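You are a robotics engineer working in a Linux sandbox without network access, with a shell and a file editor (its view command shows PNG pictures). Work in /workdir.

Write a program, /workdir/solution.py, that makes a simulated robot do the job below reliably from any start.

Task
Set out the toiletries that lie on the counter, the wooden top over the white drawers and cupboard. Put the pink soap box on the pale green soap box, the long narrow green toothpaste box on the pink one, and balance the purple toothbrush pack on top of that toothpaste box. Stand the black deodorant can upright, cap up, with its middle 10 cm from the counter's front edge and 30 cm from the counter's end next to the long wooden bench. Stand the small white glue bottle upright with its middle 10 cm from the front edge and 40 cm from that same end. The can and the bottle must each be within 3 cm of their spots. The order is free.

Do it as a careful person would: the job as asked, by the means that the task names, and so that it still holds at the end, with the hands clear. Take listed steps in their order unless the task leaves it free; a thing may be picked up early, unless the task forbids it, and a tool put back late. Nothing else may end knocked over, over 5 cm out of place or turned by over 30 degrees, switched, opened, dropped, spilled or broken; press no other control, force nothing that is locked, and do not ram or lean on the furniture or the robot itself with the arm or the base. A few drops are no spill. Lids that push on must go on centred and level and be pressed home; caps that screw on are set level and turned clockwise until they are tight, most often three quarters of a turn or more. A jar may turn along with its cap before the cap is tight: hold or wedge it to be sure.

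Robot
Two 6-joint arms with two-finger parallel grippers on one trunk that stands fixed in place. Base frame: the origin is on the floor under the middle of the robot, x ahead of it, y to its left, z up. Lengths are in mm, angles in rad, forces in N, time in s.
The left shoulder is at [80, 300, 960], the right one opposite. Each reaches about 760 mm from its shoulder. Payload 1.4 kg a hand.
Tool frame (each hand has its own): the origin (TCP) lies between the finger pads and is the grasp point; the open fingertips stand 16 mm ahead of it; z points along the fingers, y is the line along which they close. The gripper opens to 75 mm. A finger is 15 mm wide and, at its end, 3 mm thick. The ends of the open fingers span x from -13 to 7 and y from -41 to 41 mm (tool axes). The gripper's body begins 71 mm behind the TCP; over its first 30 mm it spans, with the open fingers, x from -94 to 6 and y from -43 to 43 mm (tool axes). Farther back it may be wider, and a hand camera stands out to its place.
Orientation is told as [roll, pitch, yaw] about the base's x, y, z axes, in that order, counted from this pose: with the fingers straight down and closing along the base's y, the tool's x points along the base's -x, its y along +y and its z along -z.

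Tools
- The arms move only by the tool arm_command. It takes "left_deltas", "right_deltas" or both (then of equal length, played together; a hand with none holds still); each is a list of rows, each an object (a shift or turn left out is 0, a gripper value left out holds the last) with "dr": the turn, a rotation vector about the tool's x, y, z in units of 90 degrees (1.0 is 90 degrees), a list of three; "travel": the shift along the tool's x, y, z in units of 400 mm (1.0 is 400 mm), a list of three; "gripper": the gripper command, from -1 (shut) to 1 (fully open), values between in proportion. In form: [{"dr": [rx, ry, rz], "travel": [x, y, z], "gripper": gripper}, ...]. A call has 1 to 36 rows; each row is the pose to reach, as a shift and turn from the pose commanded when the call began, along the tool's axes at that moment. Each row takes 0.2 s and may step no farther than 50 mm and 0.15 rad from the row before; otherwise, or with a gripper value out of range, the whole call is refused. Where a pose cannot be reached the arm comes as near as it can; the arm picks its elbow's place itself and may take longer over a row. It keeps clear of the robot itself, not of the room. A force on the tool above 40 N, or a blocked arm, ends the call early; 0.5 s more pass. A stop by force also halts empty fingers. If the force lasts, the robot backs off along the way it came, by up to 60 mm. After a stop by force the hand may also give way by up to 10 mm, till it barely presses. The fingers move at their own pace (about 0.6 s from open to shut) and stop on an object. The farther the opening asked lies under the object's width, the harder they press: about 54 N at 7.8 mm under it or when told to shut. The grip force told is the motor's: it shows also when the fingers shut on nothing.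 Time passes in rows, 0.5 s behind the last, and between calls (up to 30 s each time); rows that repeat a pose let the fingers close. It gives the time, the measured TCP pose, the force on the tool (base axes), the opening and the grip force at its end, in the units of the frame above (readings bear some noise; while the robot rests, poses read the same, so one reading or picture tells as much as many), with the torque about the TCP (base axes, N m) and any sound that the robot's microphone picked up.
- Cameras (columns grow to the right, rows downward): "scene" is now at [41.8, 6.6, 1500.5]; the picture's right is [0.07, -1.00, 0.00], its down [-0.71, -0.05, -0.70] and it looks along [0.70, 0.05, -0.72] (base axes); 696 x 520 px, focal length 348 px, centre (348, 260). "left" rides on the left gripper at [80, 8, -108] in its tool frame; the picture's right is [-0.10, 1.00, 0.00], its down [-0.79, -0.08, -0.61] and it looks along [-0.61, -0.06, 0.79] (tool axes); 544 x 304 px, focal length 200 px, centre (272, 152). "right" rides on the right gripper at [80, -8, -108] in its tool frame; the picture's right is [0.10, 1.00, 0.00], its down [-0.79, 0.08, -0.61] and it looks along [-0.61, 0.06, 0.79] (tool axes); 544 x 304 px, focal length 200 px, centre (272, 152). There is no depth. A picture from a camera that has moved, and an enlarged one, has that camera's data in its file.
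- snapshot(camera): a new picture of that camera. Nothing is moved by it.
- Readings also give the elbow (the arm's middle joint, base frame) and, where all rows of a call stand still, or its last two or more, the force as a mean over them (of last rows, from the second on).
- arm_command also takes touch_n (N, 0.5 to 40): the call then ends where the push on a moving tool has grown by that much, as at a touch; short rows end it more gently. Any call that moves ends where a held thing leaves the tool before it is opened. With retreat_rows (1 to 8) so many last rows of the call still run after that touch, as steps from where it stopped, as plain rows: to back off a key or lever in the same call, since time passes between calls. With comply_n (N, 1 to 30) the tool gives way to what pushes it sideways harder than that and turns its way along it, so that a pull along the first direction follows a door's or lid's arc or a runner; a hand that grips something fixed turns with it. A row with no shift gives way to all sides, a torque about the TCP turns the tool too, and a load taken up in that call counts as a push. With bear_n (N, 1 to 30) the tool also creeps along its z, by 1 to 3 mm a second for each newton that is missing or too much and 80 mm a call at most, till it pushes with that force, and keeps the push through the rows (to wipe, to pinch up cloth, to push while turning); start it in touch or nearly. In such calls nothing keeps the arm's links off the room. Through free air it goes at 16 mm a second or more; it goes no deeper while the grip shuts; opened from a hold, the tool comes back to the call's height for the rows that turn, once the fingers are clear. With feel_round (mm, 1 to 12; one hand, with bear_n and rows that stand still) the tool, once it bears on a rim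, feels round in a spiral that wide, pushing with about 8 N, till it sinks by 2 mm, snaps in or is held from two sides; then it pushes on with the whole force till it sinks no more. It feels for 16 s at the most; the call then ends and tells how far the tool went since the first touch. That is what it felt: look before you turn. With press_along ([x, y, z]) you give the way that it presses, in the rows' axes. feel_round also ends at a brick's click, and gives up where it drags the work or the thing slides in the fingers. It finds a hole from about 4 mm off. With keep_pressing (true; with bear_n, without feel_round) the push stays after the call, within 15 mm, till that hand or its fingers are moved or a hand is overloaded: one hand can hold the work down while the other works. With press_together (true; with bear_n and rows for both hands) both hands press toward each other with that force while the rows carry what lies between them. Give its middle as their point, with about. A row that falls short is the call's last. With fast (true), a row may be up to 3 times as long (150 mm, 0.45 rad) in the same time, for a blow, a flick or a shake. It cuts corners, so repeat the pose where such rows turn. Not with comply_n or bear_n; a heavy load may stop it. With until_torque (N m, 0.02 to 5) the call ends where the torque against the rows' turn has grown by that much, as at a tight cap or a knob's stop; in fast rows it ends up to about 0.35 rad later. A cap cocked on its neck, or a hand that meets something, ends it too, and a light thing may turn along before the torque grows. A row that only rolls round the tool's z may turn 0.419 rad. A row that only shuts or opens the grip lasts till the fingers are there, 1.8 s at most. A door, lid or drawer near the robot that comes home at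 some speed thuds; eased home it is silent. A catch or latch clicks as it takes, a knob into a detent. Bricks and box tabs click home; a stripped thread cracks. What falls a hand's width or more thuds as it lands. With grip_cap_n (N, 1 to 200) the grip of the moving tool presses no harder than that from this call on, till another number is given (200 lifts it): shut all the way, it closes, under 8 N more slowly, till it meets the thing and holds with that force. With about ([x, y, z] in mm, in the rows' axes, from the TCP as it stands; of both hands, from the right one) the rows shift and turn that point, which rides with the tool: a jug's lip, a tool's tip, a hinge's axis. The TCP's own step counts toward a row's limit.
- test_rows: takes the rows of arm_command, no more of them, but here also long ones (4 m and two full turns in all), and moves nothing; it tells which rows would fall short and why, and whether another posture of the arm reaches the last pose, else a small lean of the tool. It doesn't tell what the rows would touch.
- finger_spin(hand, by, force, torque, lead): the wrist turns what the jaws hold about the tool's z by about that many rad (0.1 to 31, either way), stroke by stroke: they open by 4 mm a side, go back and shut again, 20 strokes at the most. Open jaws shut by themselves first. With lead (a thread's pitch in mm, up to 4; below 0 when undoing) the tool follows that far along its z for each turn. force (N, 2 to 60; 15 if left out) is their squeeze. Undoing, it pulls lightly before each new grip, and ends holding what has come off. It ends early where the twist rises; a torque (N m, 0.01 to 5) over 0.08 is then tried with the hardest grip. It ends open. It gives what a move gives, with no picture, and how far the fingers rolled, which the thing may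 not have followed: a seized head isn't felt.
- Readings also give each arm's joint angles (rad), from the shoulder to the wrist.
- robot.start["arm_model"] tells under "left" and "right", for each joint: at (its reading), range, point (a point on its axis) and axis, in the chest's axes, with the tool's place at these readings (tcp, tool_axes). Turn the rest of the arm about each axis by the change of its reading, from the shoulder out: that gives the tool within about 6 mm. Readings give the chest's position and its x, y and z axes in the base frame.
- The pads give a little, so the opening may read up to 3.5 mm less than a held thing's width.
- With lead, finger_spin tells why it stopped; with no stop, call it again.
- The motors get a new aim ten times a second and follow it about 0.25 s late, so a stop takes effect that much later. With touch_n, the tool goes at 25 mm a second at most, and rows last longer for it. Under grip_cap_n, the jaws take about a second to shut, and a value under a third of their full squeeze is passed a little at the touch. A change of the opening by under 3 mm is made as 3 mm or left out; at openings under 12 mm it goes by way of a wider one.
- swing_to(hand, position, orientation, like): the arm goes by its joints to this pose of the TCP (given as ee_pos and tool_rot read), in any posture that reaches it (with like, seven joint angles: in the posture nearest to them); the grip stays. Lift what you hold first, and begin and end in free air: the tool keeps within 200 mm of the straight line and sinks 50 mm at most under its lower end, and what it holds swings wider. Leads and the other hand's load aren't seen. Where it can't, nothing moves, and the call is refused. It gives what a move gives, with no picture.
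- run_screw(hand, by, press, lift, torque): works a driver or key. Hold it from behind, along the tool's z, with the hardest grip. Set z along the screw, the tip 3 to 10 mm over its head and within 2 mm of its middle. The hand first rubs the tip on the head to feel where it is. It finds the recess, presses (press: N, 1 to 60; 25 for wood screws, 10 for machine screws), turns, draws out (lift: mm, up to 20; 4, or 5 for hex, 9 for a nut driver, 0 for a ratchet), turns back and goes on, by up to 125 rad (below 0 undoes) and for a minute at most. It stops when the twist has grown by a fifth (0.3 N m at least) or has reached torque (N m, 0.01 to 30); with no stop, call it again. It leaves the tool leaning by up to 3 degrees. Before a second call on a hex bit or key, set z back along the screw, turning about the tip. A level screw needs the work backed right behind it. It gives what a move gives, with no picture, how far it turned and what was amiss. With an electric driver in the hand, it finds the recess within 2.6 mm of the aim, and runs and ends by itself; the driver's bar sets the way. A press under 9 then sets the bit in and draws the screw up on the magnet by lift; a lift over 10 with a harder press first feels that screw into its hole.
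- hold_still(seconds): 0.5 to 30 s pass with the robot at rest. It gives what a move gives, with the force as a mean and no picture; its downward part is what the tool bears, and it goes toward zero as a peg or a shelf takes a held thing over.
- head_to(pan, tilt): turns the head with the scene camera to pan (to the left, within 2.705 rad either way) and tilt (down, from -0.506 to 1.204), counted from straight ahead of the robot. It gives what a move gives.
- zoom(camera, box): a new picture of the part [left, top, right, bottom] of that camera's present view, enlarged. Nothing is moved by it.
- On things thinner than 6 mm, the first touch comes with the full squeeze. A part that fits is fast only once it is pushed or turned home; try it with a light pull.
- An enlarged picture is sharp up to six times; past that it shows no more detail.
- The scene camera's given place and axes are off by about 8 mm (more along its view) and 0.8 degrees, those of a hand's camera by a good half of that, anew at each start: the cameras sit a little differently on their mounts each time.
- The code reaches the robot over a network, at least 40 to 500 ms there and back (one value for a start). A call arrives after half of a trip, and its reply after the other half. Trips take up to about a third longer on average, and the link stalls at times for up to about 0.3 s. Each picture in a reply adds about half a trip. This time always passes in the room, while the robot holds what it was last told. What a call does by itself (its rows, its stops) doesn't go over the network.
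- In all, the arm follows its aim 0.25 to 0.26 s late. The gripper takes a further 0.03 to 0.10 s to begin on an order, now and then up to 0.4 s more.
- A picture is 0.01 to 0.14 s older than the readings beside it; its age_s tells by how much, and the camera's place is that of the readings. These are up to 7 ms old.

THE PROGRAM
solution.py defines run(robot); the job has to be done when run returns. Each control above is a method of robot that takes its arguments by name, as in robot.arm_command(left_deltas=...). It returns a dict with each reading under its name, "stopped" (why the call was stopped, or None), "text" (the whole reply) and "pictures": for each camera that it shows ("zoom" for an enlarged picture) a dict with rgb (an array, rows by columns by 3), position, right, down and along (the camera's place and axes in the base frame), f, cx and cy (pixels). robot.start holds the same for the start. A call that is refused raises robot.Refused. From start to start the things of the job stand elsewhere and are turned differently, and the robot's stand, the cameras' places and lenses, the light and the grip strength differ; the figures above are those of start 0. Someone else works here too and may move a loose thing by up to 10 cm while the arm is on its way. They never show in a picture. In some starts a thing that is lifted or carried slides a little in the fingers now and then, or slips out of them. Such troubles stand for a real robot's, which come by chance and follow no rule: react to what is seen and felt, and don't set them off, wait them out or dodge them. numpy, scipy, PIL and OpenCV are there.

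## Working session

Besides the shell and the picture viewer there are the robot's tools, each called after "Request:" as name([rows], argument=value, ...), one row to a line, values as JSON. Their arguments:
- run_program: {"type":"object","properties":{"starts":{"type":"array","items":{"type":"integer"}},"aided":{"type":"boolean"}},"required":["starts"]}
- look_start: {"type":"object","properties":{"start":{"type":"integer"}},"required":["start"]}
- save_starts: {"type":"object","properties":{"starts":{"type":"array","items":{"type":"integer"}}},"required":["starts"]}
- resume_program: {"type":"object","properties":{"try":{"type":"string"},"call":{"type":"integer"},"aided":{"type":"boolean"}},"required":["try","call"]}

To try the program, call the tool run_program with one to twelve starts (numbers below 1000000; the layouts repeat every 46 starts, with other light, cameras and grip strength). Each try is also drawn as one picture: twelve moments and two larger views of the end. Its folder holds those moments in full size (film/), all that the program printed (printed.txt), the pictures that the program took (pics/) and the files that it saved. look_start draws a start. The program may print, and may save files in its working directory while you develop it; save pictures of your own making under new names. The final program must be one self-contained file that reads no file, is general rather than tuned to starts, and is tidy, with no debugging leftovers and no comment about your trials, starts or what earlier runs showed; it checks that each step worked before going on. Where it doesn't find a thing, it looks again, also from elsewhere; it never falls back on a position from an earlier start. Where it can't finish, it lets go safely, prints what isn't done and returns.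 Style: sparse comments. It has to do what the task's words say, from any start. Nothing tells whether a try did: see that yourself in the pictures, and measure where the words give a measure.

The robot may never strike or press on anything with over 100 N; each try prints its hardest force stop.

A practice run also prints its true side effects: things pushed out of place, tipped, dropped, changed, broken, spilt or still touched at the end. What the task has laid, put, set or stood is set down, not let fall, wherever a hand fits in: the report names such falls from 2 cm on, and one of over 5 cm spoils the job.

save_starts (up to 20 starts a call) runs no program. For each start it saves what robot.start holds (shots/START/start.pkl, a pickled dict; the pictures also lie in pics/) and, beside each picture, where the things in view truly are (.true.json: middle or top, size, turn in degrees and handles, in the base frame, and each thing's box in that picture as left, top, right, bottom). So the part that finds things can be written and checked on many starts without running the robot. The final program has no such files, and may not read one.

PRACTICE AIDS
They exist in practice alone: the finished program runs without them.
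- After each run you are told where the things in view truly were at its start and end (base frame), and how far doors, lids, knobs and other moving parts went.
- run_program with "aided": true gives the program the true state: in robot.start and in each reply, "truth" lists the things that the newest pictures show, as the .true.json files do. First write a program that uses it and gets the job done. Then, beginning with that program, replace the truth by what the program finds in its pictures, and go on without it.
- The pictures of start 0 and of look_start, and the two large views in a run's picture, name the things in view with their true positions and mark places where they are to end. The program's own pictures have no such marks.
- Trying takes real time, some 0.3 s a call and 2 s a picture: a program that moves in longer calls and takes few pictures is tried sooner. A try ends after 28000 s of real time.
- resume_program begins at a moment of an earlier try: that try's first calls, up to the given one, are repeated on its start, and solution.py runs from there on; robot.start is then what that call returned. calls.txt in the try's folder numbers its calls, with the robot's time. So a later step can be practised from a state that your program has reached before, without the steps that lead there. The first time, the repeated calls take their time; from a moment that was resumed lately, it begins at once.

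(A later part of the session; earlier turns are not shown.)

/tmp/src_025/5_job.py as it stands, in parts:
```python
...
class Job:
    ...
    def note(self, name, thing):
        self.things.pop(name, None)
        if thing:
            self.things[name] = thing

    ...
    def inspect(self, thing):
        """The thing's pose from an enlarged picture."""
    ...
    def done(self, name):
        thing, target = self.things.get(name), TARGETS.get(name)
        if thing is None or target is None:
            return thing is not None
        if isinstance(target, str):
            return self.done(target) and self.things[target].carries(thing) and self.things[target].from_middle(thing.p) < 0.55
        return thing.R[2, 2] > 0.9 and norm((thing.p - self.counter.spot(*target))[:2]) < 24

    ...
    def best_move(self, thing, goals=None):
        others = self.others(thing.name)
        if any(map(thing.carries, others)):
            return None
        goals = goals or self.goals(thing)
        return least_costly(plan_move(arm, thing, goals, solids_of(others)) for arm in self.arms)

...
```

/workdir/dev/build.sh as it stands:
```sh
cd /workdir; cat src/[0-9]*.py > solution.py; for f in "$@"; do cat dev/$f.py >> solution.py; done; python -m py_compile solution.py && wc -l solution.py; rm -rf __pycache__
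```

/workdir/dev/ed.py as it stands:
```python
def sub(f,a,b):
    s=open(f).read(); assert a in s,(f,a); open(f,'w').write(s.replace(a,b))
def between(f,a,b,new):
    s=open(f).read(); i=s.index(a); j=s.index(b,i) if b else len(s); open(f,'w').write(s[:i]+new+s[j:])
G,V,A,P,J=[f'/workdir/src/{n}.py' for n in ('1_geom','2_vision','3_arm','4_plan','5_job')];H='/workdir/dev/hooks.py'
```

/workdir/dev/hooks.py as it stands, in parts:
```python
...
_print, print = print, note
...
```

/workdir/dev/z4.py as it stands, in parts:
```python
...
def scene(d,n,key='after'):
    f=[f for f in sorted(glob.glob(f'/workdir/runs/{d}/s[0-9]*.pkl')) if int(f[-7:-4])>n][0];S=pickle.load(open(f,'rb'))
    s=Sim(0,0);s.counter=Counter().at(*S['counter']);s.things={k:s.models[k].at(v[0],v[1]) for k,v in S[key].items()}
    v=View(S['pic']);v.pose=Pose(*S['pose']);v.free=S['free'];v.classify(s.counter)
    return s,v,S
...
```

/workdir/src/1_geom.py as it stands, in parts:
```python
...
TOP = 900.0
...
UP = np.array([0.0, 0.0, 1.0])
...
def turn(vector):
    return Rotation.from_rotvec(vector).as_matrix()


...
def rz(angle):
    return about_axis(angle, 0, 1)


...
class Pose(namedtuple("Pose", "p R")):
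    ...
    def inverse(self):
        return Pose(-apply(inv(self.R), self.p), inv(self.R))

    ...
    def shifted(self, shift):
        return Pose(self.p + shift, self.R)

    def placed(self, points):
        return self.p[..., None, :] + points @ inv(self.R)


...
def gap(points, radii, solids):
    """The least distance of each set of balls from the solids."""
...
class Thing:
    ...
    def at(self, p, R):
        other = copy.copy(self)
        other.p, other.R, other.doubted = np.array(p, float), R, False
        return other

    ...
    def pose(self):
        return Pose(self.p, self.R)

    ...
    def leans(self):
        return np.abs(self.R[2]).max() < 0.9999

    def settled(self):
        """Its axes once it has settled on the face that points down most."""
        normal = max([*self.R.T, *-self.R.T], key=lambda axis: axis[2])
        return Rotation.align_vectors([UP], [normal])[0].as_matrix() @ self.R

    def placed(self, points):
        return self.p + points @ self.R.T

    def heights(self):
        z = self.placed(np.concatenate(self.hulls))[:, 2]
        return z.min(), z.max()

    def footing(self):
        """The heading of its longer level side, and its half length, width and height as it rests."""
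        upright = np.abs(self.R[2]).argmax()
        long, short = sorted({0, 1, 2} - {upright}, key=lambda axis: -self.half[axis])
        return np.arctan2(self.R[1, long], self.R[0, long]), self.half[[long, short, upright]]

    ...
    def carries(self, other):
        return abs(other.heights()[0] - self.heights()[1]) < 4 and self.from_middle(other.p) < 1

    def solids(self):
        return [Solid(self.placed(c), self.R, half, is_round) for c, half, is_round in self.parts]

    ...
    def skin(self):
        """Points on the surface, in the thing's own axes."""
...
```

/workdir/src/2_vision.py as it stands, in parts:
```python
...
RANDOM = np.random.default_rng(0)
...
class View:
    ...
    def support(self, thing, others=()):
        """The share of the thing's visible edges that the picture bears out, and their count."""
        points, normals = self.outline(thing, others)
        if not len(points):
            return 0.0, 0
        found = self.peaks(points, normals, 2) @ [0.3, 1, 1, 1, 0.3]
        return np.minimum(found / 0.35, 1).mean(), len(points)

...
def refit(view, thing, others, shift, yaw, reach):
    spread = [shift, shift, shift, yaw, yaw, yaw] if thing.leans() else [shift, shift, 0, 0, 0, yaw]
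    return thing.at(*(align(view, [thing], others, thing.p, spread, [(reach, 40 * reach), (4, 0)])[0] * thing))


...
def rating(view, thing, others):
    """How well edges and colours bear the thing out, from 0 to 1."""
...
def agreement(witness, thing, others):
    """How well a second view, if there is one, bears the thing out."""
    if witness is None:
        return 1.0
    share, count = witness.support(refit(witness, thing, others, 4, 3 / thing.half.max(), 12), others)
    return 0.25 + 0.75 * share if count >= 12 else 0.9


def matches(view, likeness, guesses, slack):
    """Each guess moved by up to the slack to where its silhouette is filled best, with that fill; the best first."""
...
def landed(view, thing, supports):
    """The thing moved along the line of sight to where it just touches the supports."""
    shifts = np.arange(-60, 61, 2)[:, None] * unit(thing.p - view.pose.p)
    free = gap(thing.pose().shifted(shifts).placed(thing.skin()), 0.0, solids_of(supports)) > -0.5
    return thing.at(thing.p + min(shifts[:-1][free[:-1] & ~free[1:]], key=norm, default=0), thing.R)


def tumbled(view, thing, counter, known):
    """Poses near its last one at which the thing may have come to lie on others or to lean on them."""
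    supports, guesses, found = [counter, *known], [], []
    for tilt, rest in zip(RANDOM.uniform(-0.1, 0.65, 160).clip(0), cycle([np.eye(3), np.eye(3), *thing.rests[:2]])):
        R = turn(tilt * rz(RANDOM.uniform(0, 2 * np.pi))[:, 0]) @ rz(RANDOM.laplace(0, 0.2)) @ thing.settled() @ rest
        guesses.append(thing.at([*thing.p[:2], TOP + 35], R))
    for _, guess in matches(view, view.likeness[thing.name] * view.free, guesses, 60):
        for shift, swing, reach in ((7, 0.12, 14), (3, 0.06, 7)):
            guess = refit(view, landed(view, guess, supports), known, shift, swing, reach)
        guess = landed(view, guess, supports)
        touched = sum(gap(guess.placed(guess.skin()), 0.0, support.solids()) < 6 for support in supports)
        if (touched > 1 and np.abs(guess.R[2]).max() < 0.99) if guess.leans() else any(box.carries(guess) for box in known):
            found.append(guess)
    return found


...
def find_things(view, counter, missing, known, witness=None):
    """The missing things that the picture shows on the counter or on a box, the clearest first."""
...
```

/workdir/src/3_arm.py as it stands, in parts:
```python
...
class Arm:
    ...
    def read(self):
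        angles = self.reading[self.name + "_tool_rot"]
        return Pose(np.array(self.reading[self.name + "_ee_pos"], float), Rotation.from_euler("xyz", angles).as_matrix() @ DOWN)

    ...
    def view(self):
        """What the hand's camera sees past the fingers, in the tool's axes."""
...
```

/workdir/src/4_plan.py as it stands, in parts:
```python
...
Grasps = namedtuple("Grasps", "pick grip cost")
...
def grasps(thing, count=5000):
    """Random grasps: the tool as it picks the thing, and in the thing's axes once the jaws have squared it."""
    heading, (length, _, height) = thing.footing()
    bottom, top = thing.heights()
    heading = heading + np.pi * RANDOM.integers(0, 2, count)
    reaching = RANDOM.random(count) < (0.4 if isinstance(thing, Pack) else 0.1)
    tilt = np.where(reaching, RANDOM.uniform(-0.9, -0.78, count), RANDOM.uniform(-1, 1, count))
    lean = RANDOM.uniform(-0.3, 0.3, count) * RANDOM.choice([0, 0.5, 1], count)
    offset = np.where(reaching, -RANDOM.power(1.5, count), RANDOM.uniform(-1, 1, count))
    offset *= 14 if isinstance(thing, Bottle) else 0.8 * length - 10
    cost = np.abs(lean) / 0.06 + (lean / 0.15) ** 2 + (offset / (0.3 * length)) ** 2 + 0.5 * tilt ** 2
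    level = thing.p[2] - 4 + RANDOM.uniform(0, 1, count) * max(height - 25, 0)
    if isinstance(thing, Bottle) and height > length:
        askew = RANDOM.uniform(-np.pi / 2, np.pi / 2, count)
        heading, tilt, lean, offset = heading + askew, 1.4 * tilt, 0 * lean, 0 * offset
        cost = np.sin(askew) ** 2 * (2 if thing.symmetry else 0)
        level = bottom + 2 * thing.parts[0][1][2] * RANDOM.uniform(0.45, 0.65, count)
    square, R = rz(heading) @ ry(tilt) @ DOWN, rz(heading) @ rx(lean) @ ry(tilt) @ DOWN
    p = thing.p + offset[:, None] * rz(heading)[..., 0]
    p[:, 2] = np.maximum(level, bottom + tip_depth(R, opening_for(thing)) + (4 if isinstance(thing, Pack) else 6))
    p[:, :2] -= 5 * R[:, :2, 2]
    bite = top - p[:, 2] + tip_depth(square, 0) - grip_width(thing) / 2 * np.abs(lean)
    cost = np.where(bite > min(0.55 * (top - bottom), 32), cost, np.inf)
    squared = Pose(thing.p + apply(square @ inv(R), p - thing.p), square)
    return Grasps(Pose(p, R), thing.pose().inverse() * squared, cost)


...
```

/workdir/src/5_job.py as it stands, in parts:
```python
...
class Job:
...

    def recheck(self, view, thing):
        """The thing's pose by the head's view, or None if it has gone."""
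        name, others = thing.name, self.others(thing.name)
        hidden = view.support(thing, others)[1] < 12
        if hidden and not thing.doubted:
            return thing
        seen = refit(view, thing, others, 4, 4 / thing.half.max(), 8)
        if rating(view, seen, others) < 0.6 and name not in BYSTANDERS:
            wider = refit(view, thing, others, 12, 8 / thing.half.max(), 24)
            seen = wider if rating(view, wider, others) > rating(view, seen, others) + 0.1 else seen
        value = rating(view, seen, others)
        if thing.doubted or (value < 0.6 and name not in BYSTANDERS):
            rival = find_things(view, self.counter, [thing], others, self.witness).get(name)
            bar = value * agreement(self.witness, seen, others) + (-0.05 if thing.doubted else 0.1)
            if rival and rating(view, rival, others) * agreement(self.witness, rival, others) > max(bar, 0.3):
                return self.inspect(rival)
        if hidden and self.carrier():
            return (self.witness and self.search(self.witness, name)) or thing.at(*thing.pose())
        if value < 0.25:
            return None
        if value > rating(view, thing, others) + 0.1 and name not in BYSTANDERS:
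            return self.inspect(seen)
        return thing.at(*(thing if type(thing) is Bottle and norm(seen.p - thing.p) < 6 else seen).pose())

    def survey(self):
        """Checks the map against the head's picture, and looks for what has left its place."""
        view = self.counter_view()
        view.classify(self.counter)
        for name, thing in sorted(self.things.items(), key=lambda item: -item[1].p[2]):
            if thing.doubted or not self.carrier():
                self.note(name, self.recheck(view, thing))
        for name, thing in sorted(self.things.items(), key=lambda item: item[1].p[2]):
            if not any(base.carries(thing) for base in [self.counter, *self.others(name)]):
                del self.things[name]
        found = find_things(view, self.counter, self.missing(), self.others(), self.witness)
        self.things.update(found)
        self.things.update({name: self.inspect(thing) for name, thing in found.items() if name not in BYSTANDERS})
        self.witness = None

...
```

```bash
cd /workdir && cat dev/hooks.py dev/drop.py dev/z4.py dev/z5.py dev/z3.py; cat dev/s1.py
```

```text
# ---- dev hooks
import pickle, time, traceback
np.set_printoptions(precision=1, suppress=True, linewidth=200)
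LOG = []; HELD = []
T0 = time.time()
NOTES = open('notes.txt', 'w'); BRIEF = []
def note(*a):
    _print(f"[{len(LOG)}]", *a, file=NOTES, flush=True)
    if isinstance(a[-1], Exception) and not isinstance(a[-1], Setback): traceback.print_exc(file=NOTES); BRIEF.append('!!!BUG')
    w = str(a[0]).split()[0]
    if w in ('FETCH', 'SHOVE'): BRIEF.append(('' if w == 'FETCH' else '>') + a[1])
    elif w not in ('look', 'held', 'glide', 'grip', 'survey'): BRIEF.append(f'[{len(LOG)}:' + ' '.join(map(str, a)).replace('Trying again: ', '')[:110] + ']')
_print, print = print, note
class Spy:
    def __init__(s, robot):
        s.r = robot; s.start = robot.start; s.Refused = robot.Refused; s.truth = None
    def __getattr__(s, n):
        def f(**k):
            r = getattr(s.r, n)(**k)
            LOG.append((n, {a: b for a, b in k.items() if 'deltas' not in a}, {a: b for a, b in r.items() if a != 'pictures'}))
            if r.get('pictures'): s.pic = list(r['pictures'].values())[0]
            if r.get('truth'): s.truth = r['truth']
            if r['stopped']: note('STOP', r['stopped'])
            return r
        return f
def draw(view, things, tag, rgb):
    im = rgb.copy()
    for t in things:
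        P, n = view.outline(t, [o for o in things if o.name != 'counter'])
        if not len(P): continue
        ok = view.peaks(P, n, 2) @ [0.3, 1, 1, 1, 0.3] > .2
        for u, g in zip(view.project(P), ok): cv2.circle(im, tuple((u * 16).astype(int)), 14, (0, 255, 0) if g else (255, 0, 0), -1, 16, 4)
    cv2.putText(im, f'{len(LOG)} {tag}', (2, 14), 0, .5, (255, 255, 0))
    cv2.imwrite(f'v{len(LOG):03}_{tag}.jpg', im[..., ::-1])
def wrap(cls, name):
    def deco(g):
        f = getattr(cls, name)
        setattr(cls, name, lambda s, *a, **k: g(f, s, *a, **k))
    return deco
@wrap(Job, 'look')
def _(f, s, arm):
    o = arm.offset.copy(); views = []; av = arm.view
    arm.view = lambda: views.append(av()) or views[-1]
    try: v = f(s, arm)
    finally:
        del arm.view; v = views[0]; d = (arm.offset - o) * [1, 1, 1, 57, 57, 57]
        sup = ' '.join(f'{t.name}:{a:.2f}/{n}' for t in [s.counter] + s.others() for a, n in [v.support(t, s.others())] if n and t.name not in BYSTANDERS)
        note('look', arm.name[0], 'd', d, sup); draw(v, [s.counter] + s.others(), 'look', s.robot.pic['rgb'])
    return v
@wrap(Job, 'find_held')
def _(f, s, arm, v):
    h = arm.held; free = v.free.copy(); f(s, arm, v); v = copy.copy(v); v.free = free
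    HELD.append((len(LOG), arm.name, h.name, h.p, h.R, arm.held.p, arm.held.R, tuple(arm.mount), arm.opening(), arm.pose().R))
    note('held', h.name, 'moved', arm.held.p - h.p, np.degrees(turn_of(arm.held.R @ h.R.T)), np.round(v.support(arm.held), 2), 'w', arm.opening()); draw(v, [arm.held], 'held', s.robot.pic['rgb'])
@wrap(Job, 'survey')
def _(f, s):
    old = dict(s.things); views = []; cv = s.counter_view
    s.counter_view = lambda: views.append((cv(), s.robot.pic['rgb'])) or views[-1][0]
    f(s); del s.counter_view; v, rgb = views[0]; draw(v, [s.counter] + s.others(), 'survey', rgb)
    note('survey', ' '.join(f"{n}:{rating(v, t, s.others()):.2f}" + (f"{t.p}" if n not in old else f"{t.p - old[n].p}" if norm(t.p - old[n].p) > 2 else '') for n, t in s.things.items()), 'MISSING' * bool(s.missing()), [t.name for t in s.missing()] or '')
@wrap(Job, 'fetch')
def _(f, s, name, plan):
    note('FETCH', name, plan.arm.name, f'cost {plan.cost:.1f} tilt {np.degrees(np.arccos(-plan.pick.R[2,2])):.0f} lean {np.degrees(plan.pick.R[2,1]):.0f}', 'q', np.degrees(plan.arm.joints(plan.pick)).astype(int), (s.things[name].pose().inverse() * plan.pick).p); f(s, name, plan)
@wrap(Job, 'shove')
def _(f, s, sh, plan):
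    t = sh.thing
    note('SHOVE', t.name, plan.arm.name, f'cost {plan.cost:.1f} tilt {np.degrees(np.arccos(-plan.pick.R[2,2])):.0f}', 'at', (sh.contact - t.p) @ t.R, sh.stroke @ t.R, 'from', t.p, f'{np.degrees(t.footing()[0]):.0f}', 'to', sh.outcome.p, f'{np.degrees(sh.outcome.footing()[0]):.0f}'); f(s, sh, plan)
@wrap(Arm, 'glide')
def _(f, s, goal, *a, **k):
    n = len(LOG); D = norm(goal.p - s.pose().p); f(s, goal, *a, **k)
    if s.miss(goal) > 3.5 or len(LOG) > n + 2: note('  glide', round(D), 'x', len(LOG) - n, 'left', goal.p - s.pose().p, 'F', np.array(s.reading[s.name + '_wrist_force']))
@wrap(Arm, 'grip')
def _(f, s, o, **k):
    f(s, o, **k)
    if o == 0: note('  grip', s.opening(), s.reading[s.name + '_gripper_force'])
@wrap(Job, 'lower')
def _(f, s, arm, pose, firm):
    n = len(LOG); z = arm.offset[2]; ok = f(s, arm, pose, firm)
    note('  glide down', arm.held.name, ok, len(LOG) - n, 'dz', round(arm.offset[2] - z, 1), 'left', pose.p - arm.pose().p, np.degrees(turn_of(pose.R.T @ arm.pose().R)), 'F', np.array(arm.reading[arm.name + '_wrist_force']))
    return ok
@wrap(Job, 'put_down')
def _(f, s, arm):
    note('PUTDOWN', arm.held.name); f(s, arm)
_vantage = vantage
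def vantage(arm, view, pose, base, solids):
    p = _vantage(arm, view, pose, base, solids); note('  glide vantage', (p.p - pose.p - UP * 45) @ pose.R); return p
_run = run
ROUNDS = 20
def run(robot):
    try: _run(Spy(robot))
    except Exception: traceback.print_exc()
    pickle.dump(LOG, open('log.pkl', 'wb')); pickle.dump(HELD, open('held.pkl', 'wb'))
    _print(*BRIEF, 'real', round(time.time() - T0))

# ---- forced drops
for _k in ('can', 'glue'): del TARGETS[_k]
DROPS = Tally(); ROUNDS = 14
@wrap(Job, 'set_down')
def _(f, s, arm, goals, base):
    name = arm.held.name; rng = np.random.default_rng(int(abs(s.robot.start['left_ee_pos'][0]) * 10) + len(LOG))
    if base is s.counter or DROPS[name] >= 1: return f(s, arm, goals, base)
    DROPS[name] += 1
    goal = plan_place(arm, goals, solids_of(s.others()))
    for _ in range(3000):
        a = rng.uniform(0, 7); t = arm.held.at(goal.p + rng.uniform(25, 90) * rz(a)[:, 0] + UP * 35, rz(rng.uniform(-.7, .7)) @ goal.R)
        u = t.resting(t.p, t.R, TOP); pose = t.pose() * arm.held.pose().inverse()
        if (gap(u.placed(u.skin()), 0., base.solids()) < 60 and not base.from_middle(t.p) < 1.1 and (base.from_middle(t.grid(6)) < 1).mean() > .1 and t.p[0] > base.p[0] - 10
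                and s.counter.from_middle(t.p) < .8 and np.isfinite(arm.strain(pose)) and arm.clearance(pose, s.solids(), arm.opening(), arm.held) > 15): break
    else: return f(s, arm, goals, base)
    arm.travel(arm.joints(pose), s.solids()); arm.grip(min(75, arm.opening() + 20)); arm.command([{}] * 2); arm.grip(0)
    raise Setback(f'DROP {name}')
@wrap(Job, 'survey')
def _(f, s):
    before = {n: (t.p, t.R, t.doubted) for n, t in s.things.items()}; pics = []; cv = s.close_up
    s.close_up = lambda *a: (lambda v: (pics.append((s.robot.pic, v.pose, v.free.copy())), v)[1])(cv(*a))
    f(s); del s.close_up
    pickle.dump(dict(pic=pics[0][0], pose=tuple(pics[0][1]), free=pics[0][2], counter=tuple(s.counter.pose()), before=before, after={n: (t.p, t.R) for n, t in s.things.items()}), open(f's{len(LOG):03}.pkl', 'wb'))
exec(open('/workdir/dev/s1.py').read().split("def one")[0])
def scene(d,n,key='after'):
    f=[f for f in sorted(glob.glob(f'/workdir/runs/{d}/s[0-9]*.pkl')) if int(f[-7:-4])>n][0];S=pickle.load(open(f,'rb'))
    s=Sim(0,0);s.counter=Counter().at(*S['counter']);s.things={k:s.models[k].at(v[0],v[1]) for k,v in S[key].items()}
    v=View(S['pic']);v.pose=Pose(*S['pose']);v.free=S['free'];v.classify(s.counter)
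    return s,v,S
if __name__=='__main__':
    s,v,S=scene('025_start5',53)
    for k,t in s.things.items(): print(k,t.p,np.degrees(t.footing()[0]).round())
    t=s.things['pink'];print(s.things['green'].carries(t),s.things['green'].from_middle(t.p),s.best_move(t),np.isfinite(s.goals(t).cost).sum())
    o=grasps(t)
    for a in s.arms:
        c=o.cost+ease(a,o.pick,75);ok=np.flatnonzero(np.isfinite(c));print(a.name,len(ok),np.isfinite(crowding(a,o.pick.pick(ok),75,solids_of(s.others('pink')))).sum(),(hand_gap(o.pick.pick(ok),75,t)>1).sum())
        for k in ('green','paste'): print(k,np.isfinite(crowding(a,o.pick.pick(ok),75,s.things[k].solids())).sum())
exec(open('/workdir/dev/z4.py').read().split("if __name__")[0])
ims=[]
for d,n,k in (('0',33,'pink'),('3',53,'pink'),('5',53,'pink'),('8',49,'pink'),('6',37,'pink'),('1',147,'paste'),('6',102,'paste'),('1',226,'pack'),('6',214,'pack')):
    s,v,S=scene('025_start'+d,n,'before');others=s.others(k);t0=time.time();t=s.things[k]
    f=find_things(v,s.counter,[t],others).get(k)
    print(d,k,'last',t.p.round(),'flat',f and (round(rating(v,f,others),2),f.p.round()))
    L=sorted([(rating(v,g,others),g) for g in tumbled(v,t,s.counter,others)],key=lambda c:-c[0])
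    print('   lean',[(round(a,2),g.p.round(),int(np.degrees(np.arccos(min(1,np.abs(g.R[2]).max()))))) for a,g in L[:4]],len(L),'%.1f'%(time.time()-t0))
    g=L[0][1] if L else f;u=v.project(g.p);im=cv2.resize(cv2.getRectSubPix(np.ascontiguousarray(S['pic']['rgb']),(220,150),tuple(u)),None,fx=2,fy=2,interpolation=cv2.INTER_CUBIC)
    for w in (v.project(v.outline(g,others,3)[0])-u)*2+[219.5,149.5]: cv2.circle(im,tuple(w.round().astype(int).tolist()),1,(255,0,0) if L else (0,0,255),-1)
    ims.append(im)
grid(ims,3,'/tmp/m.jpg')
exec(open('/workdir/dev/s1.py').read().split("def one")[0])
class S2(Sim):
    def set_down(s,arm,goals,base):
        g=plan_place(arm,goals,solids_of(s.others()))
        if g is not None:
            p=(g*arm.held.pose().inverse()).shifted(UP*45)
            if base is not s.counter and arm.held.name!='pink': p=p.shifted(p.R[:,1]*70*arm.side*-1) if np.isfinite(arm.strain(p.shifted(p.R[:,1]*70*arm.side*-1))) else p
            path=arm.sweep(arm.route(arm.joints(p),s.solids()),26);hit=[]
            for q in path[:9]:
                t=arm.held.at(*(arm.tool(q)*arm.held));low=t.heights()[0]-TOP;u=t.resting(t.p,t.R,TOP)
                hit.append((gap(u.placed(u.skin()),0.,solids_of(s.others()))<0,low,s.counter.from_middle(t.p)>.95))
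            s.stat.append((arm.held.name,len(path),*np.mean(hit,0)))
        return super().set_down(arm,goals,base)
def one(i):
    s=S2(i,0);s.stat=[]
    try: s.work()
    except GiveUp: pass
    return s.stat
from multiprocessing import Pool
with Pool(2) as P: S=sum(P.map(one,IDS[::2],1),[])
for k in TARGETS: print(k,np.round(np.mean([x[1:] for x in S if x[0]==k],0),2).tolist())
exec(open('/workdir/dev/load.py').read())
class Sim(Job):
    def __init__(s,i,seed):
        class R: start={};Refused=KeyboardInterrupt
        super().__init__(R);s.log=[];s.rng=np.random.default_rng(abs(seed))
        s.counter,s.things=truth_world(layout(i));c=s.counter
        for k,d in (('juice',(-88,330)),('drink',(-128,430)),('can',(-198,154)),('glue',(-80,100))):
            if k not in s.things: s.things[k]=s.models[k].resting(c.p[:2]-[23,4]+d,rx(-np.pi/2) if k=='can' else np.eye(3),900)
        for a in s.arms: a.P=a.tool(a.parked);a.pose=lambda a=a:a.P;a.width=None;a.opening=lambda a=a:a.width or 75
        if seed<0:
            k=s.things['pack'];s.things['pack']=k.at(k.p+[-seed//100*4,-20,0],k.R)
        elif seed:
            k=s.rng.choice(['pink','paste','pack','can','glue']);t=s.things[k]
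            for _ in range(100):
                a=s.rng.uniform(0,7);u=t.at(t.p+s.rng.uniform(60,100)*rz(a)[:,0],t.R)
                if c.from_middle(u.p)<.9 and gap(u.placed(u.skin()),0.,solids_of(s.others(k)))>8 and min(norm(u.p-b.base) for b in s.arms)<780: s.things[k]=u;s.log.append('~'+k);break
    def survey(s): pass
    def withdraw(s,arm):
        if not arm.held: arm.route(arm.parked,s.solids());arm.P=arm.tool(arm.parked)
    def fetch(s,name,plan):
        a=plan.arm;t=s.things[name];a.width=opening_for(t);a.route(a.joints(backed_off(plan.pick)),s.solids());a.width=grip_width(t)
        a.held=squared(t.at(*(plan.pick.inverse()*s.things.pop(name))));a.P=backed_off(plan.pick)
        s.log.append(f'{name}:{a.name[0]}{plan.cost:.0f}'+(f't{np.degrees(np.arccos(-plan.pick.R[2,2])):.0f}o{abs(a.held.pose().inverse().p[0]):.0f}' if name=='pack' else ''))
    def set_down(s,arm,goals,base):
        g=plan_place(arm,goals,solids_of(s.others()))
        if g is None: s.log.append('NOPLACE');return False
        p=g*arm.held.pose().inverse();arm.route(arm.joints(p.shifted(UP*45)),s.solids())
        t=s.things[arm.held.name]=arm.held.at(*g);arm.held=None;arm.P=backed_off(p);arm.width=opening_for(t)
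        if not s.done(t.name): s.log.append('ASIDE')
        elif base is not s.counter: s.log[-1]+=f'a{np.degrees(np.arccos(min(1,abs(t.R[:,0]@base.R[:,0])))):.0f}'
        return True
    def shove(s,sh,plan):
        a=plan.arm;name=sh.thing.name;t=s.things[name];a.width=1e-6;a.route(a.joints(backed_off(plan.pick)),s.solids())
        room=min(a.clearance(plan.pick.shifted(sh.stroke*k),solids_of(s.others(name)),0) for k in (0,.5,1))
        u=sh.outcome;ang=turn_of(u.R@t.R.T)[2];s.things[name]=t.at(t.p+(u.p-t.p)*s.rng.uniform(.8,1.1),rz(ang*s.rng.uniform(.75,1.2))@t.R);d=unit(sh.stroke)@t.R
        s.log.append(f'>{name}{plan.cost:.0f}/{norm(sh.stroke):.0f}{"L" if abs(d[0])>.7 else ""}/{np.degrees(abs(ang)):.0f}');a.P=plan.goal.shifted(UP*45)
def one(a):
    s=Sim(*a);t0=time.time();import io,contextlib;f=io.StringIO()
    try:
        with contextlib.redirect_stdout(f): s.work()
    except GiveUp as e: s.log.append('GIVEUP '+str(s.undone()))
    return f'{a} '+' '.join(s.log)+' '+' '.join(set(f.getvalue().replace('Trying again:','!').split('\n')))+f' {time.time()-t0:.0f}s'
if __name__=='__main__':
    from multiprocessing import Pool
    seeds=eval(sys.argv[1]);ids=eval(sys.argv[2]) if len(sys.argv)>2 else IDS
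    with Pool(2) as P: print('\n'.join(P.map(one,[(i,k and k*100+i*(k>0)) for k in seeds for i in ids],1)))
```

```bash
cd /workdir && export OMP_NUM_THREADS=1 OPENBLAS_NUM_THREADS=1 && cat > /tmp/e1.py <<'EOF'
exec(open('/workdir/dev/ed.py').read())
sub(V,'''    for _, guess in matches(view, view.likeness[thing.name] * view.free, guesses, 60):
''','''    for guess in guesses[::2] + [guess for _, guess in matches(view, view.likeness[thing.name] * view.free, guesses[1::2], 60)]:
''')
sub(V,"zip(RANDOM.uniform(-0.1, 0.65, 160).clip(0), cycle([np.eye(3), np.eye(3), *thing.rests[:2]]))","zip(RANDOM.uniform(-0.1, 0.65, 240).clip(0), cycle([np.eye(3), *thing.rests[:2]]))")
sub(V,"guesses.append(thing.at([*thing.p[:2], TOP + 35], R))","guesses.append(thing.at([*RANDOM.normal(thing.p[:2], 12), TOP + 35], R))")
EOF
python /tmp/e1.py && cat dev/load.py && python dev/z5.py
```

```text
import glob,sys,pickle,os,time
sys.path.insert(0,'/workdir/dev')
for _f in sorted(glob.glob('/workdir/src/[0-9]*.py')): exec(compile(open(_f).read(),_f,'exec'))
from data import load,grid,RUNS,name_truth
from lay import layout,IDS
np.set_printoptions(precision=1,suppress=True,linewidth=170)
def truth_world(T):
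    th=make_things();W={}
    for k,t in T.items():
        if k not in th: continue
        c=t['centre'];R=rz(np.radians(t['yaw']))
        if k=='can':
            R=rx(-np.pi/2);c=np.array(c)+[0,6,0]
        W[k]=th[k].resting(c,R,900)
    if 'counter' in T: C=np.array(T['counter']['top'],float)
    else: C=np.array(T['can']['centre'])+[198.,-148,0]
    counter=Counter().at([C[0]+23,C[1]+4,900-12.75],np.eye(3))
    return counter,W
0 pink last [401. -64. 916.] flat (np.float64(0.44), array([431., -72., 916.]))
   lean [(np.float64(0.85), array([421., -68., 932.]), 31), (np.float64(0.85), array([421., -68., 931.]), 31), (np.float64(0.84), array([422., -68., 930.]), 31), (np.float64(0.82), array([422., -68., 930.]), 30)] 34 6.0
3 pink last [ 606. -178.  916.] flat None
   lean [(np.float64(0.89), array([ 605., -168.,  934.]), 20), (np.float64(0.89), array([ 605., -168.,  934.]), 20), (np.float64(0.88), array([ 604., -168.,  935.]), 20), (np.float64(0.88), array([ 604., -168.,  935.]), 20)] 66 6.8
5 pink last [ 480. -189.  916.] flat None
   lean [(np.float64(0.88), array([ 468., -185.,  948.]), 0), (np.float64(0.88), array([ 469., -185.,  948.]), 0), (np.float64(0.88), array([ 469., -185.,  947.]), 0), (np.float64(0.88), array([ 469., -185.,  947.]), 0)] 66 6.4
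8 pink last [ 466. -133.  916.] flat (np.float64(0.44), array([ 465., -112.,  932.]))
   lean [(np.float64(0.83), array([ 466., -121.,  932.]), 22), (np.float64(0.76), array([ 463., -121.,  940.]), 26), (np.float64(0.62), array([ 461., -120.,  945.]), 36), (np.float64(0.62), array([ 461., -120.,  945.]), 36)] 40 6.0
6 pink last [474. -83. 916.] flat None
   lean [(np.float64(0.81), array([486., -77., 934.]), 19), (np.float64(0.8), array([485., -77., 935.]), 21), (np.float64(0.79), array([484., -77., 935.]), 22), (np.float64(0.79), array([485., -77., 935.]), 21)] 63 5.6
1 paste last [ 489. -185.  917.] flat (np.float64(0.51), array([ 517., -218.,  917.]))
   lean [(np.float64(0.91), array([ 490., -203.,  954.]), 31), (np.float64(0.89), array([ 490., -203.,  954.]), 32), (np.float64(0.88), array([ 491., -204.,  953.]), 31), (np.float64(0.88), array([ 490., -204.,  957.]), 47)] 109 6.1
6 paste last [479. -38. 917.] flat (np.float64(0.88), array([518., -38., 917.]))
   lean [(np.float64(0.69), array([489., -34., 951.]), 29), (np.float64(0.69), array([488., -34., 952.]), 28), (np.float64(0.68), array([488., -34., 951.]), 28), (np.float64(0.67), array([488., -34., 952.]), 28)] 74 5.5
1 pack last [ 516. -100.  908.] flat (np.float64(0.8), array([ 622., -142.,  908.]))
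   lean [(np.float64(0.71), array([ 586., -106.,  944.]), 38), (np.float64(0.68), array([ 594., -111.,  947.]), 19), (np.float64(0.5), array([ 557., -148.,  954.]), 24), (np.float64(0.49), array([ 552., -138.,  933.]), 20)] 121 6.2
6 pack last [452. -79. 908.] flat (np.float64(0.87), array([527., -77., 908.]))
   lean [(np.float64(0.84), array([496., -79., 946.]), 19), (np.float64(0.75), array([493., -78., 950.]), 21), (np.float64(0.7), array([ 496., -110.,  934.]), 25), (np.float64(0.69), array([494., -67., 956.]), 24)] 141 6.6
```

View /tmp/m.jpg

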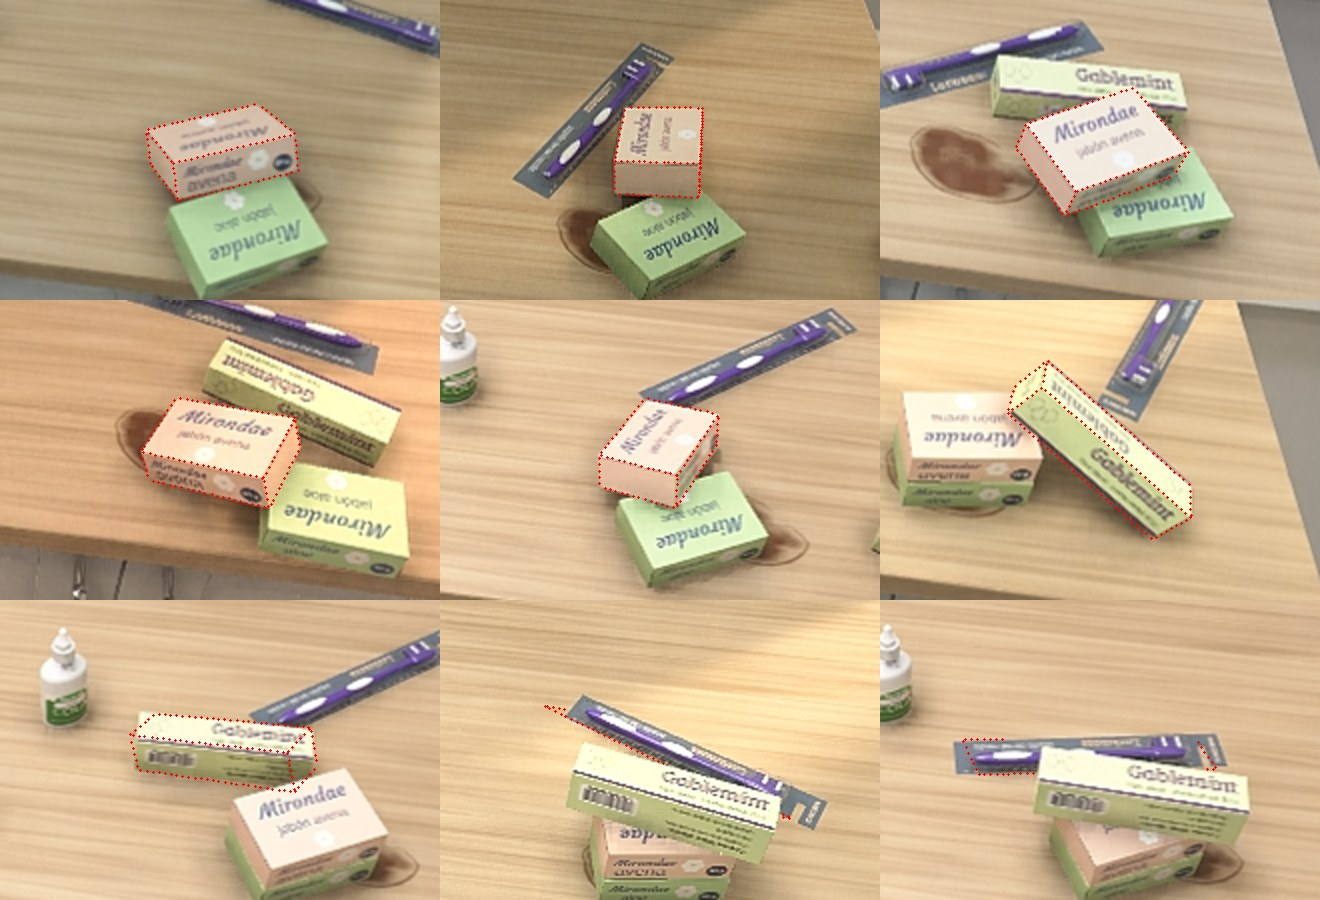

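```bash
cd /workdir && grep -n "def tumbled" -A 18 src/2_vision.py && cat dev/ed.py && ls runs | tail -8
```

```text
299:def tumbled(view, thing, counter, known):
300-    """Poses near its last one at which the thing may have come to lie on others or to lean on them."""
301-    supports, guesses, found = [counter, *known], [], []
302-    for tilt, rest in zip(RANDOM.uniform(-0.1, 0.65, 240).clip(0), cycle([np.eye(3), *thing.rests[:2]])):
303-        R = turn(tilt * rz(RANDOM.uniform(0, 2 * np.pi))[:, 0]) @ rz(RANDOM.laplace(0, 0.2)) @ thing.settled() @ rest
304-        guesses.append(thing.at([*RANDOM.normal(thing.p[:2], 12), TOP + 35], R))
305-    for guess in guesses[::2] + [guess for _, guess in matches(view, view.likeness[thing.name] * view.free, guesses[1::2], 60)]:
306-        for shift, swing, reach in ((7, 0.12, 14), (3, 0.06, 7)):
307-            guess = refit(view, landed(view, guess, supports), known, shift, swing, reach)
308-        guess = landed(view, guess, supports)
309-        touched = sum(gap(guess.placed(guess.skin()), 0.0, support.solids()) < 6 for support in supports)
310-        if (touched > 1 and np.abs(guess.R[2]).max() < 0.99) if guess.leans() else any(box.carries(guess) for box in known):
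311-            found.append(guess)
312-    return found
313-
314-
315-def overlap(a, b):
316-    points = a.placed(a.skin())
317-    return any(solid.distance(points).min() < -5 for solid in b.solids())
def sub(f,a,b):
    s=open(f).read(); assert a in s,(f,a); open(f,'w').write(s.replace(a,b))
def between(f,a,b,new):
    s=open(f).read(); i=s.index(a); j=s.index(b,i) if b else len(s); open(f,'w').write(s[:i]+new+s[j:])
G,V,A,P,J=[f'/workdir/src/{n}.py' for n in ('1_geom','2_vision','3_arm','4_plan','5_job')];H='/workdir/dev/hooks.py'
023_start134
024_start129
025_start0
025_start1
025_start3
025_start5
025_start6
025_start8
```

```bash
cd /workdir && export OMP_NUM_THREADS=1 OPENBLAS_NUM_THREADS=1 && cat > /tmp/e2.py <<'EOF'
exec(open('/workdir/dev/ed.py').read())
between(V,'def tumbled','def overlap','''def tumbled(view, thing, counter, known):
    """Poses near its last one at which the thing may have come to lie on others or to lean on them."""
    supports, guesses, found = [counter, *known], [], []
    for tilt, rest in zip(RANDOM.uniform(-0.1, 0.65, 240).clip(0), cycle([np.eye(3), *thing.rests[:2]])):
        R = turn(tilt * rz(RANDOM.uniform(0, 2 * np.pi))[:, 0]) @ rz(RANDOM.laplace(0, 0.2)) @ thing.settled() @ rest
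        guesses.append(thing.at([*RANDOM.normal(thing.p[:2], 12), TOP + 35], R))
    matched = [guess for _, guess in matches(view, view.likeness[thing.name] * view.free, guesses[1::2], 60)]
    for guess in guesses[::2] + matched:
        for shift, swing, reach in ((7, 0.12, 14), (3, 0.06, 7)):
            guess = refit(view, landed(view, guess, supports), known, shift, swing, reach)
        guess = landed(view, guess, supports)
        touched = sum(gap(guess.placed(guess.skin()), 0.0, support.solids()) < 6 for support in supports)
        if touched > 1 and np.abs(guess.R[2]).max() < 0.99:
            found.append(guess)
        elif not guess.leans() and any(box.carries(guess) for box in known):
            found.append(guess)
    return found


''')
sub(J,'''    def recheck(self, view, thing):
''','''    def rival(self, view, thing, bar):
        """A pose elsewhere that the views bear out better than the bar, or None."""
        others = self.others(thing.name)

        def merit(guess):
            return rating(view, guess, others) * agreement(self.witness, guess, others) - 0.15 * guess.leans()

        rivals = list(find_things(view, self.counter, [thing], others, self.witness).values())
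        if type(thing) is not Bottle and max([bar, *map(merit, rivals)]) < 0.65:
            rivals += tumbled(view, thing, self.counter, others)
        best = max(rivals, key=merit, default=None)
        return best if best and merit(best) > max(bar, 0.3) else None

    def recheck(self, view, thing):
''')
sub(J,'''            rival = find_things(view, self.counter, [thing], others, self.witness).get(name)
            bar = value * agreement(self.witness, seen, others) + (-0.05 if thing.doubted else 0.1)
            if rival and rating(view, rival, others) * agreement(self.witness, rival, others) > max(bar, 0.3):
                return self.inspect(rival)
''','''            bar = value * agreement(self.witness, seen, others) + (-0.05 if thing.doubted else 0.1)
            rival = self.rival(view, thing, bar - 0.15 * seen.leans())
            if rival:
                return self.inspect(rival)
''')
sub(J,'''sorted(self.things.items(), key=lambda item: -item[1].p[2]):''','''sorted(self.things.items(), key=lambda item: (not item[1].doubted, -item[1].p[2])):''')
sub(J,'''            if not any(base.carries(thing) for base in [self.counter, *self.others(name)]):''','''            if not thing.leans() and not any(base.carries(thing) for base in [self.counter, *self.others(name)]):''')
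sub(P,'''    heading, (length, _, height) = thing.footing()
    bottom, top = thing.heights()
''','''    if thing.leans():
        twin = thing.at(thing.p, thing.settled())
        pick, grip, cost = grasps(twin, count)
        return Grasps(thing.pose() * twin.pose().inverse() * pick.shifted(UP * RANDOM.uniform(0, 7, (count, 1))), grip, cost)
    heading, (length, _, height) = thing.footing()
    bottom, top = thing.heights()
''')
EOF
python /tmp/e2.py && cat > dev/z6.py <<'EOF'
exec(open('/workdir/dev/z4.py').read().split("if __name__")[0])
for d,n,k in (('0',33,'pink'),('3',53,'pink'),('5',53,'pink'),('8',49,'pink'),('6',37,'pink'),('1',147,'paste'),('6',102,'paste'),('1',226,'pack'),('6',214,'pack')):
    s,v,S=scene('025_start'+d,n,'before');t0=time.time();s.things[k].doubted=True;s.inspect=lambda t:t
    t=s.recheck(v,s.things[k]);s.note(k,t)
    p=t and s.best_move(t)
    print(d,k,t and (t.p,int(np.degrees(np.arccos(min(1,np.abs(t.R[2]).max()))))),t and s.done(k),p and (p.arm.name,round(p.cost,1)),'%.1f'%(time.time()-t0))
EOF
python dev/z6.py
```

```text
0 pink (array([421.5, -68.1, 930.5]), 31) False ('left', np.float64(5.8)) 6.5
3 pink (array([ 604.9, -167.9,  934.4]), 19) False ('right', np.float64(5.9)) 7.1
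5 pink (array([ 469.3, -185. ,  947.3]), 0) False ('left', np.float64(8.0)) 7.5
8 pink (array([ 459.7, -120.1,  944.7]), 34) False ('right', np.float64(4.4)) 6.8
6 pink (array([484.2, -76.7, 935.5]), 21) False ('left', np.float64(5.6)) 5.7
1 paste (array([ 490.6, -203.5,  953.4]), 32) False ('right', np.float64(9.3)) 5.8
6 paste (array([517.7, -38.4, 917. ]), 0) False ('left', np.float64(9.7)) 1.4
1 pack (array([ 622. , -142.4,  907.5]), 0) False ('right', np.float64(6.5)) 1.8
6 pack (array([527.2, -77.1, 907.5]), 0) False ('left', np.float64(9.3)) 1.2
```

```bash
cd /workdir && sh dev/build.sh hooks drop
```

```text
1861 solution.py
```

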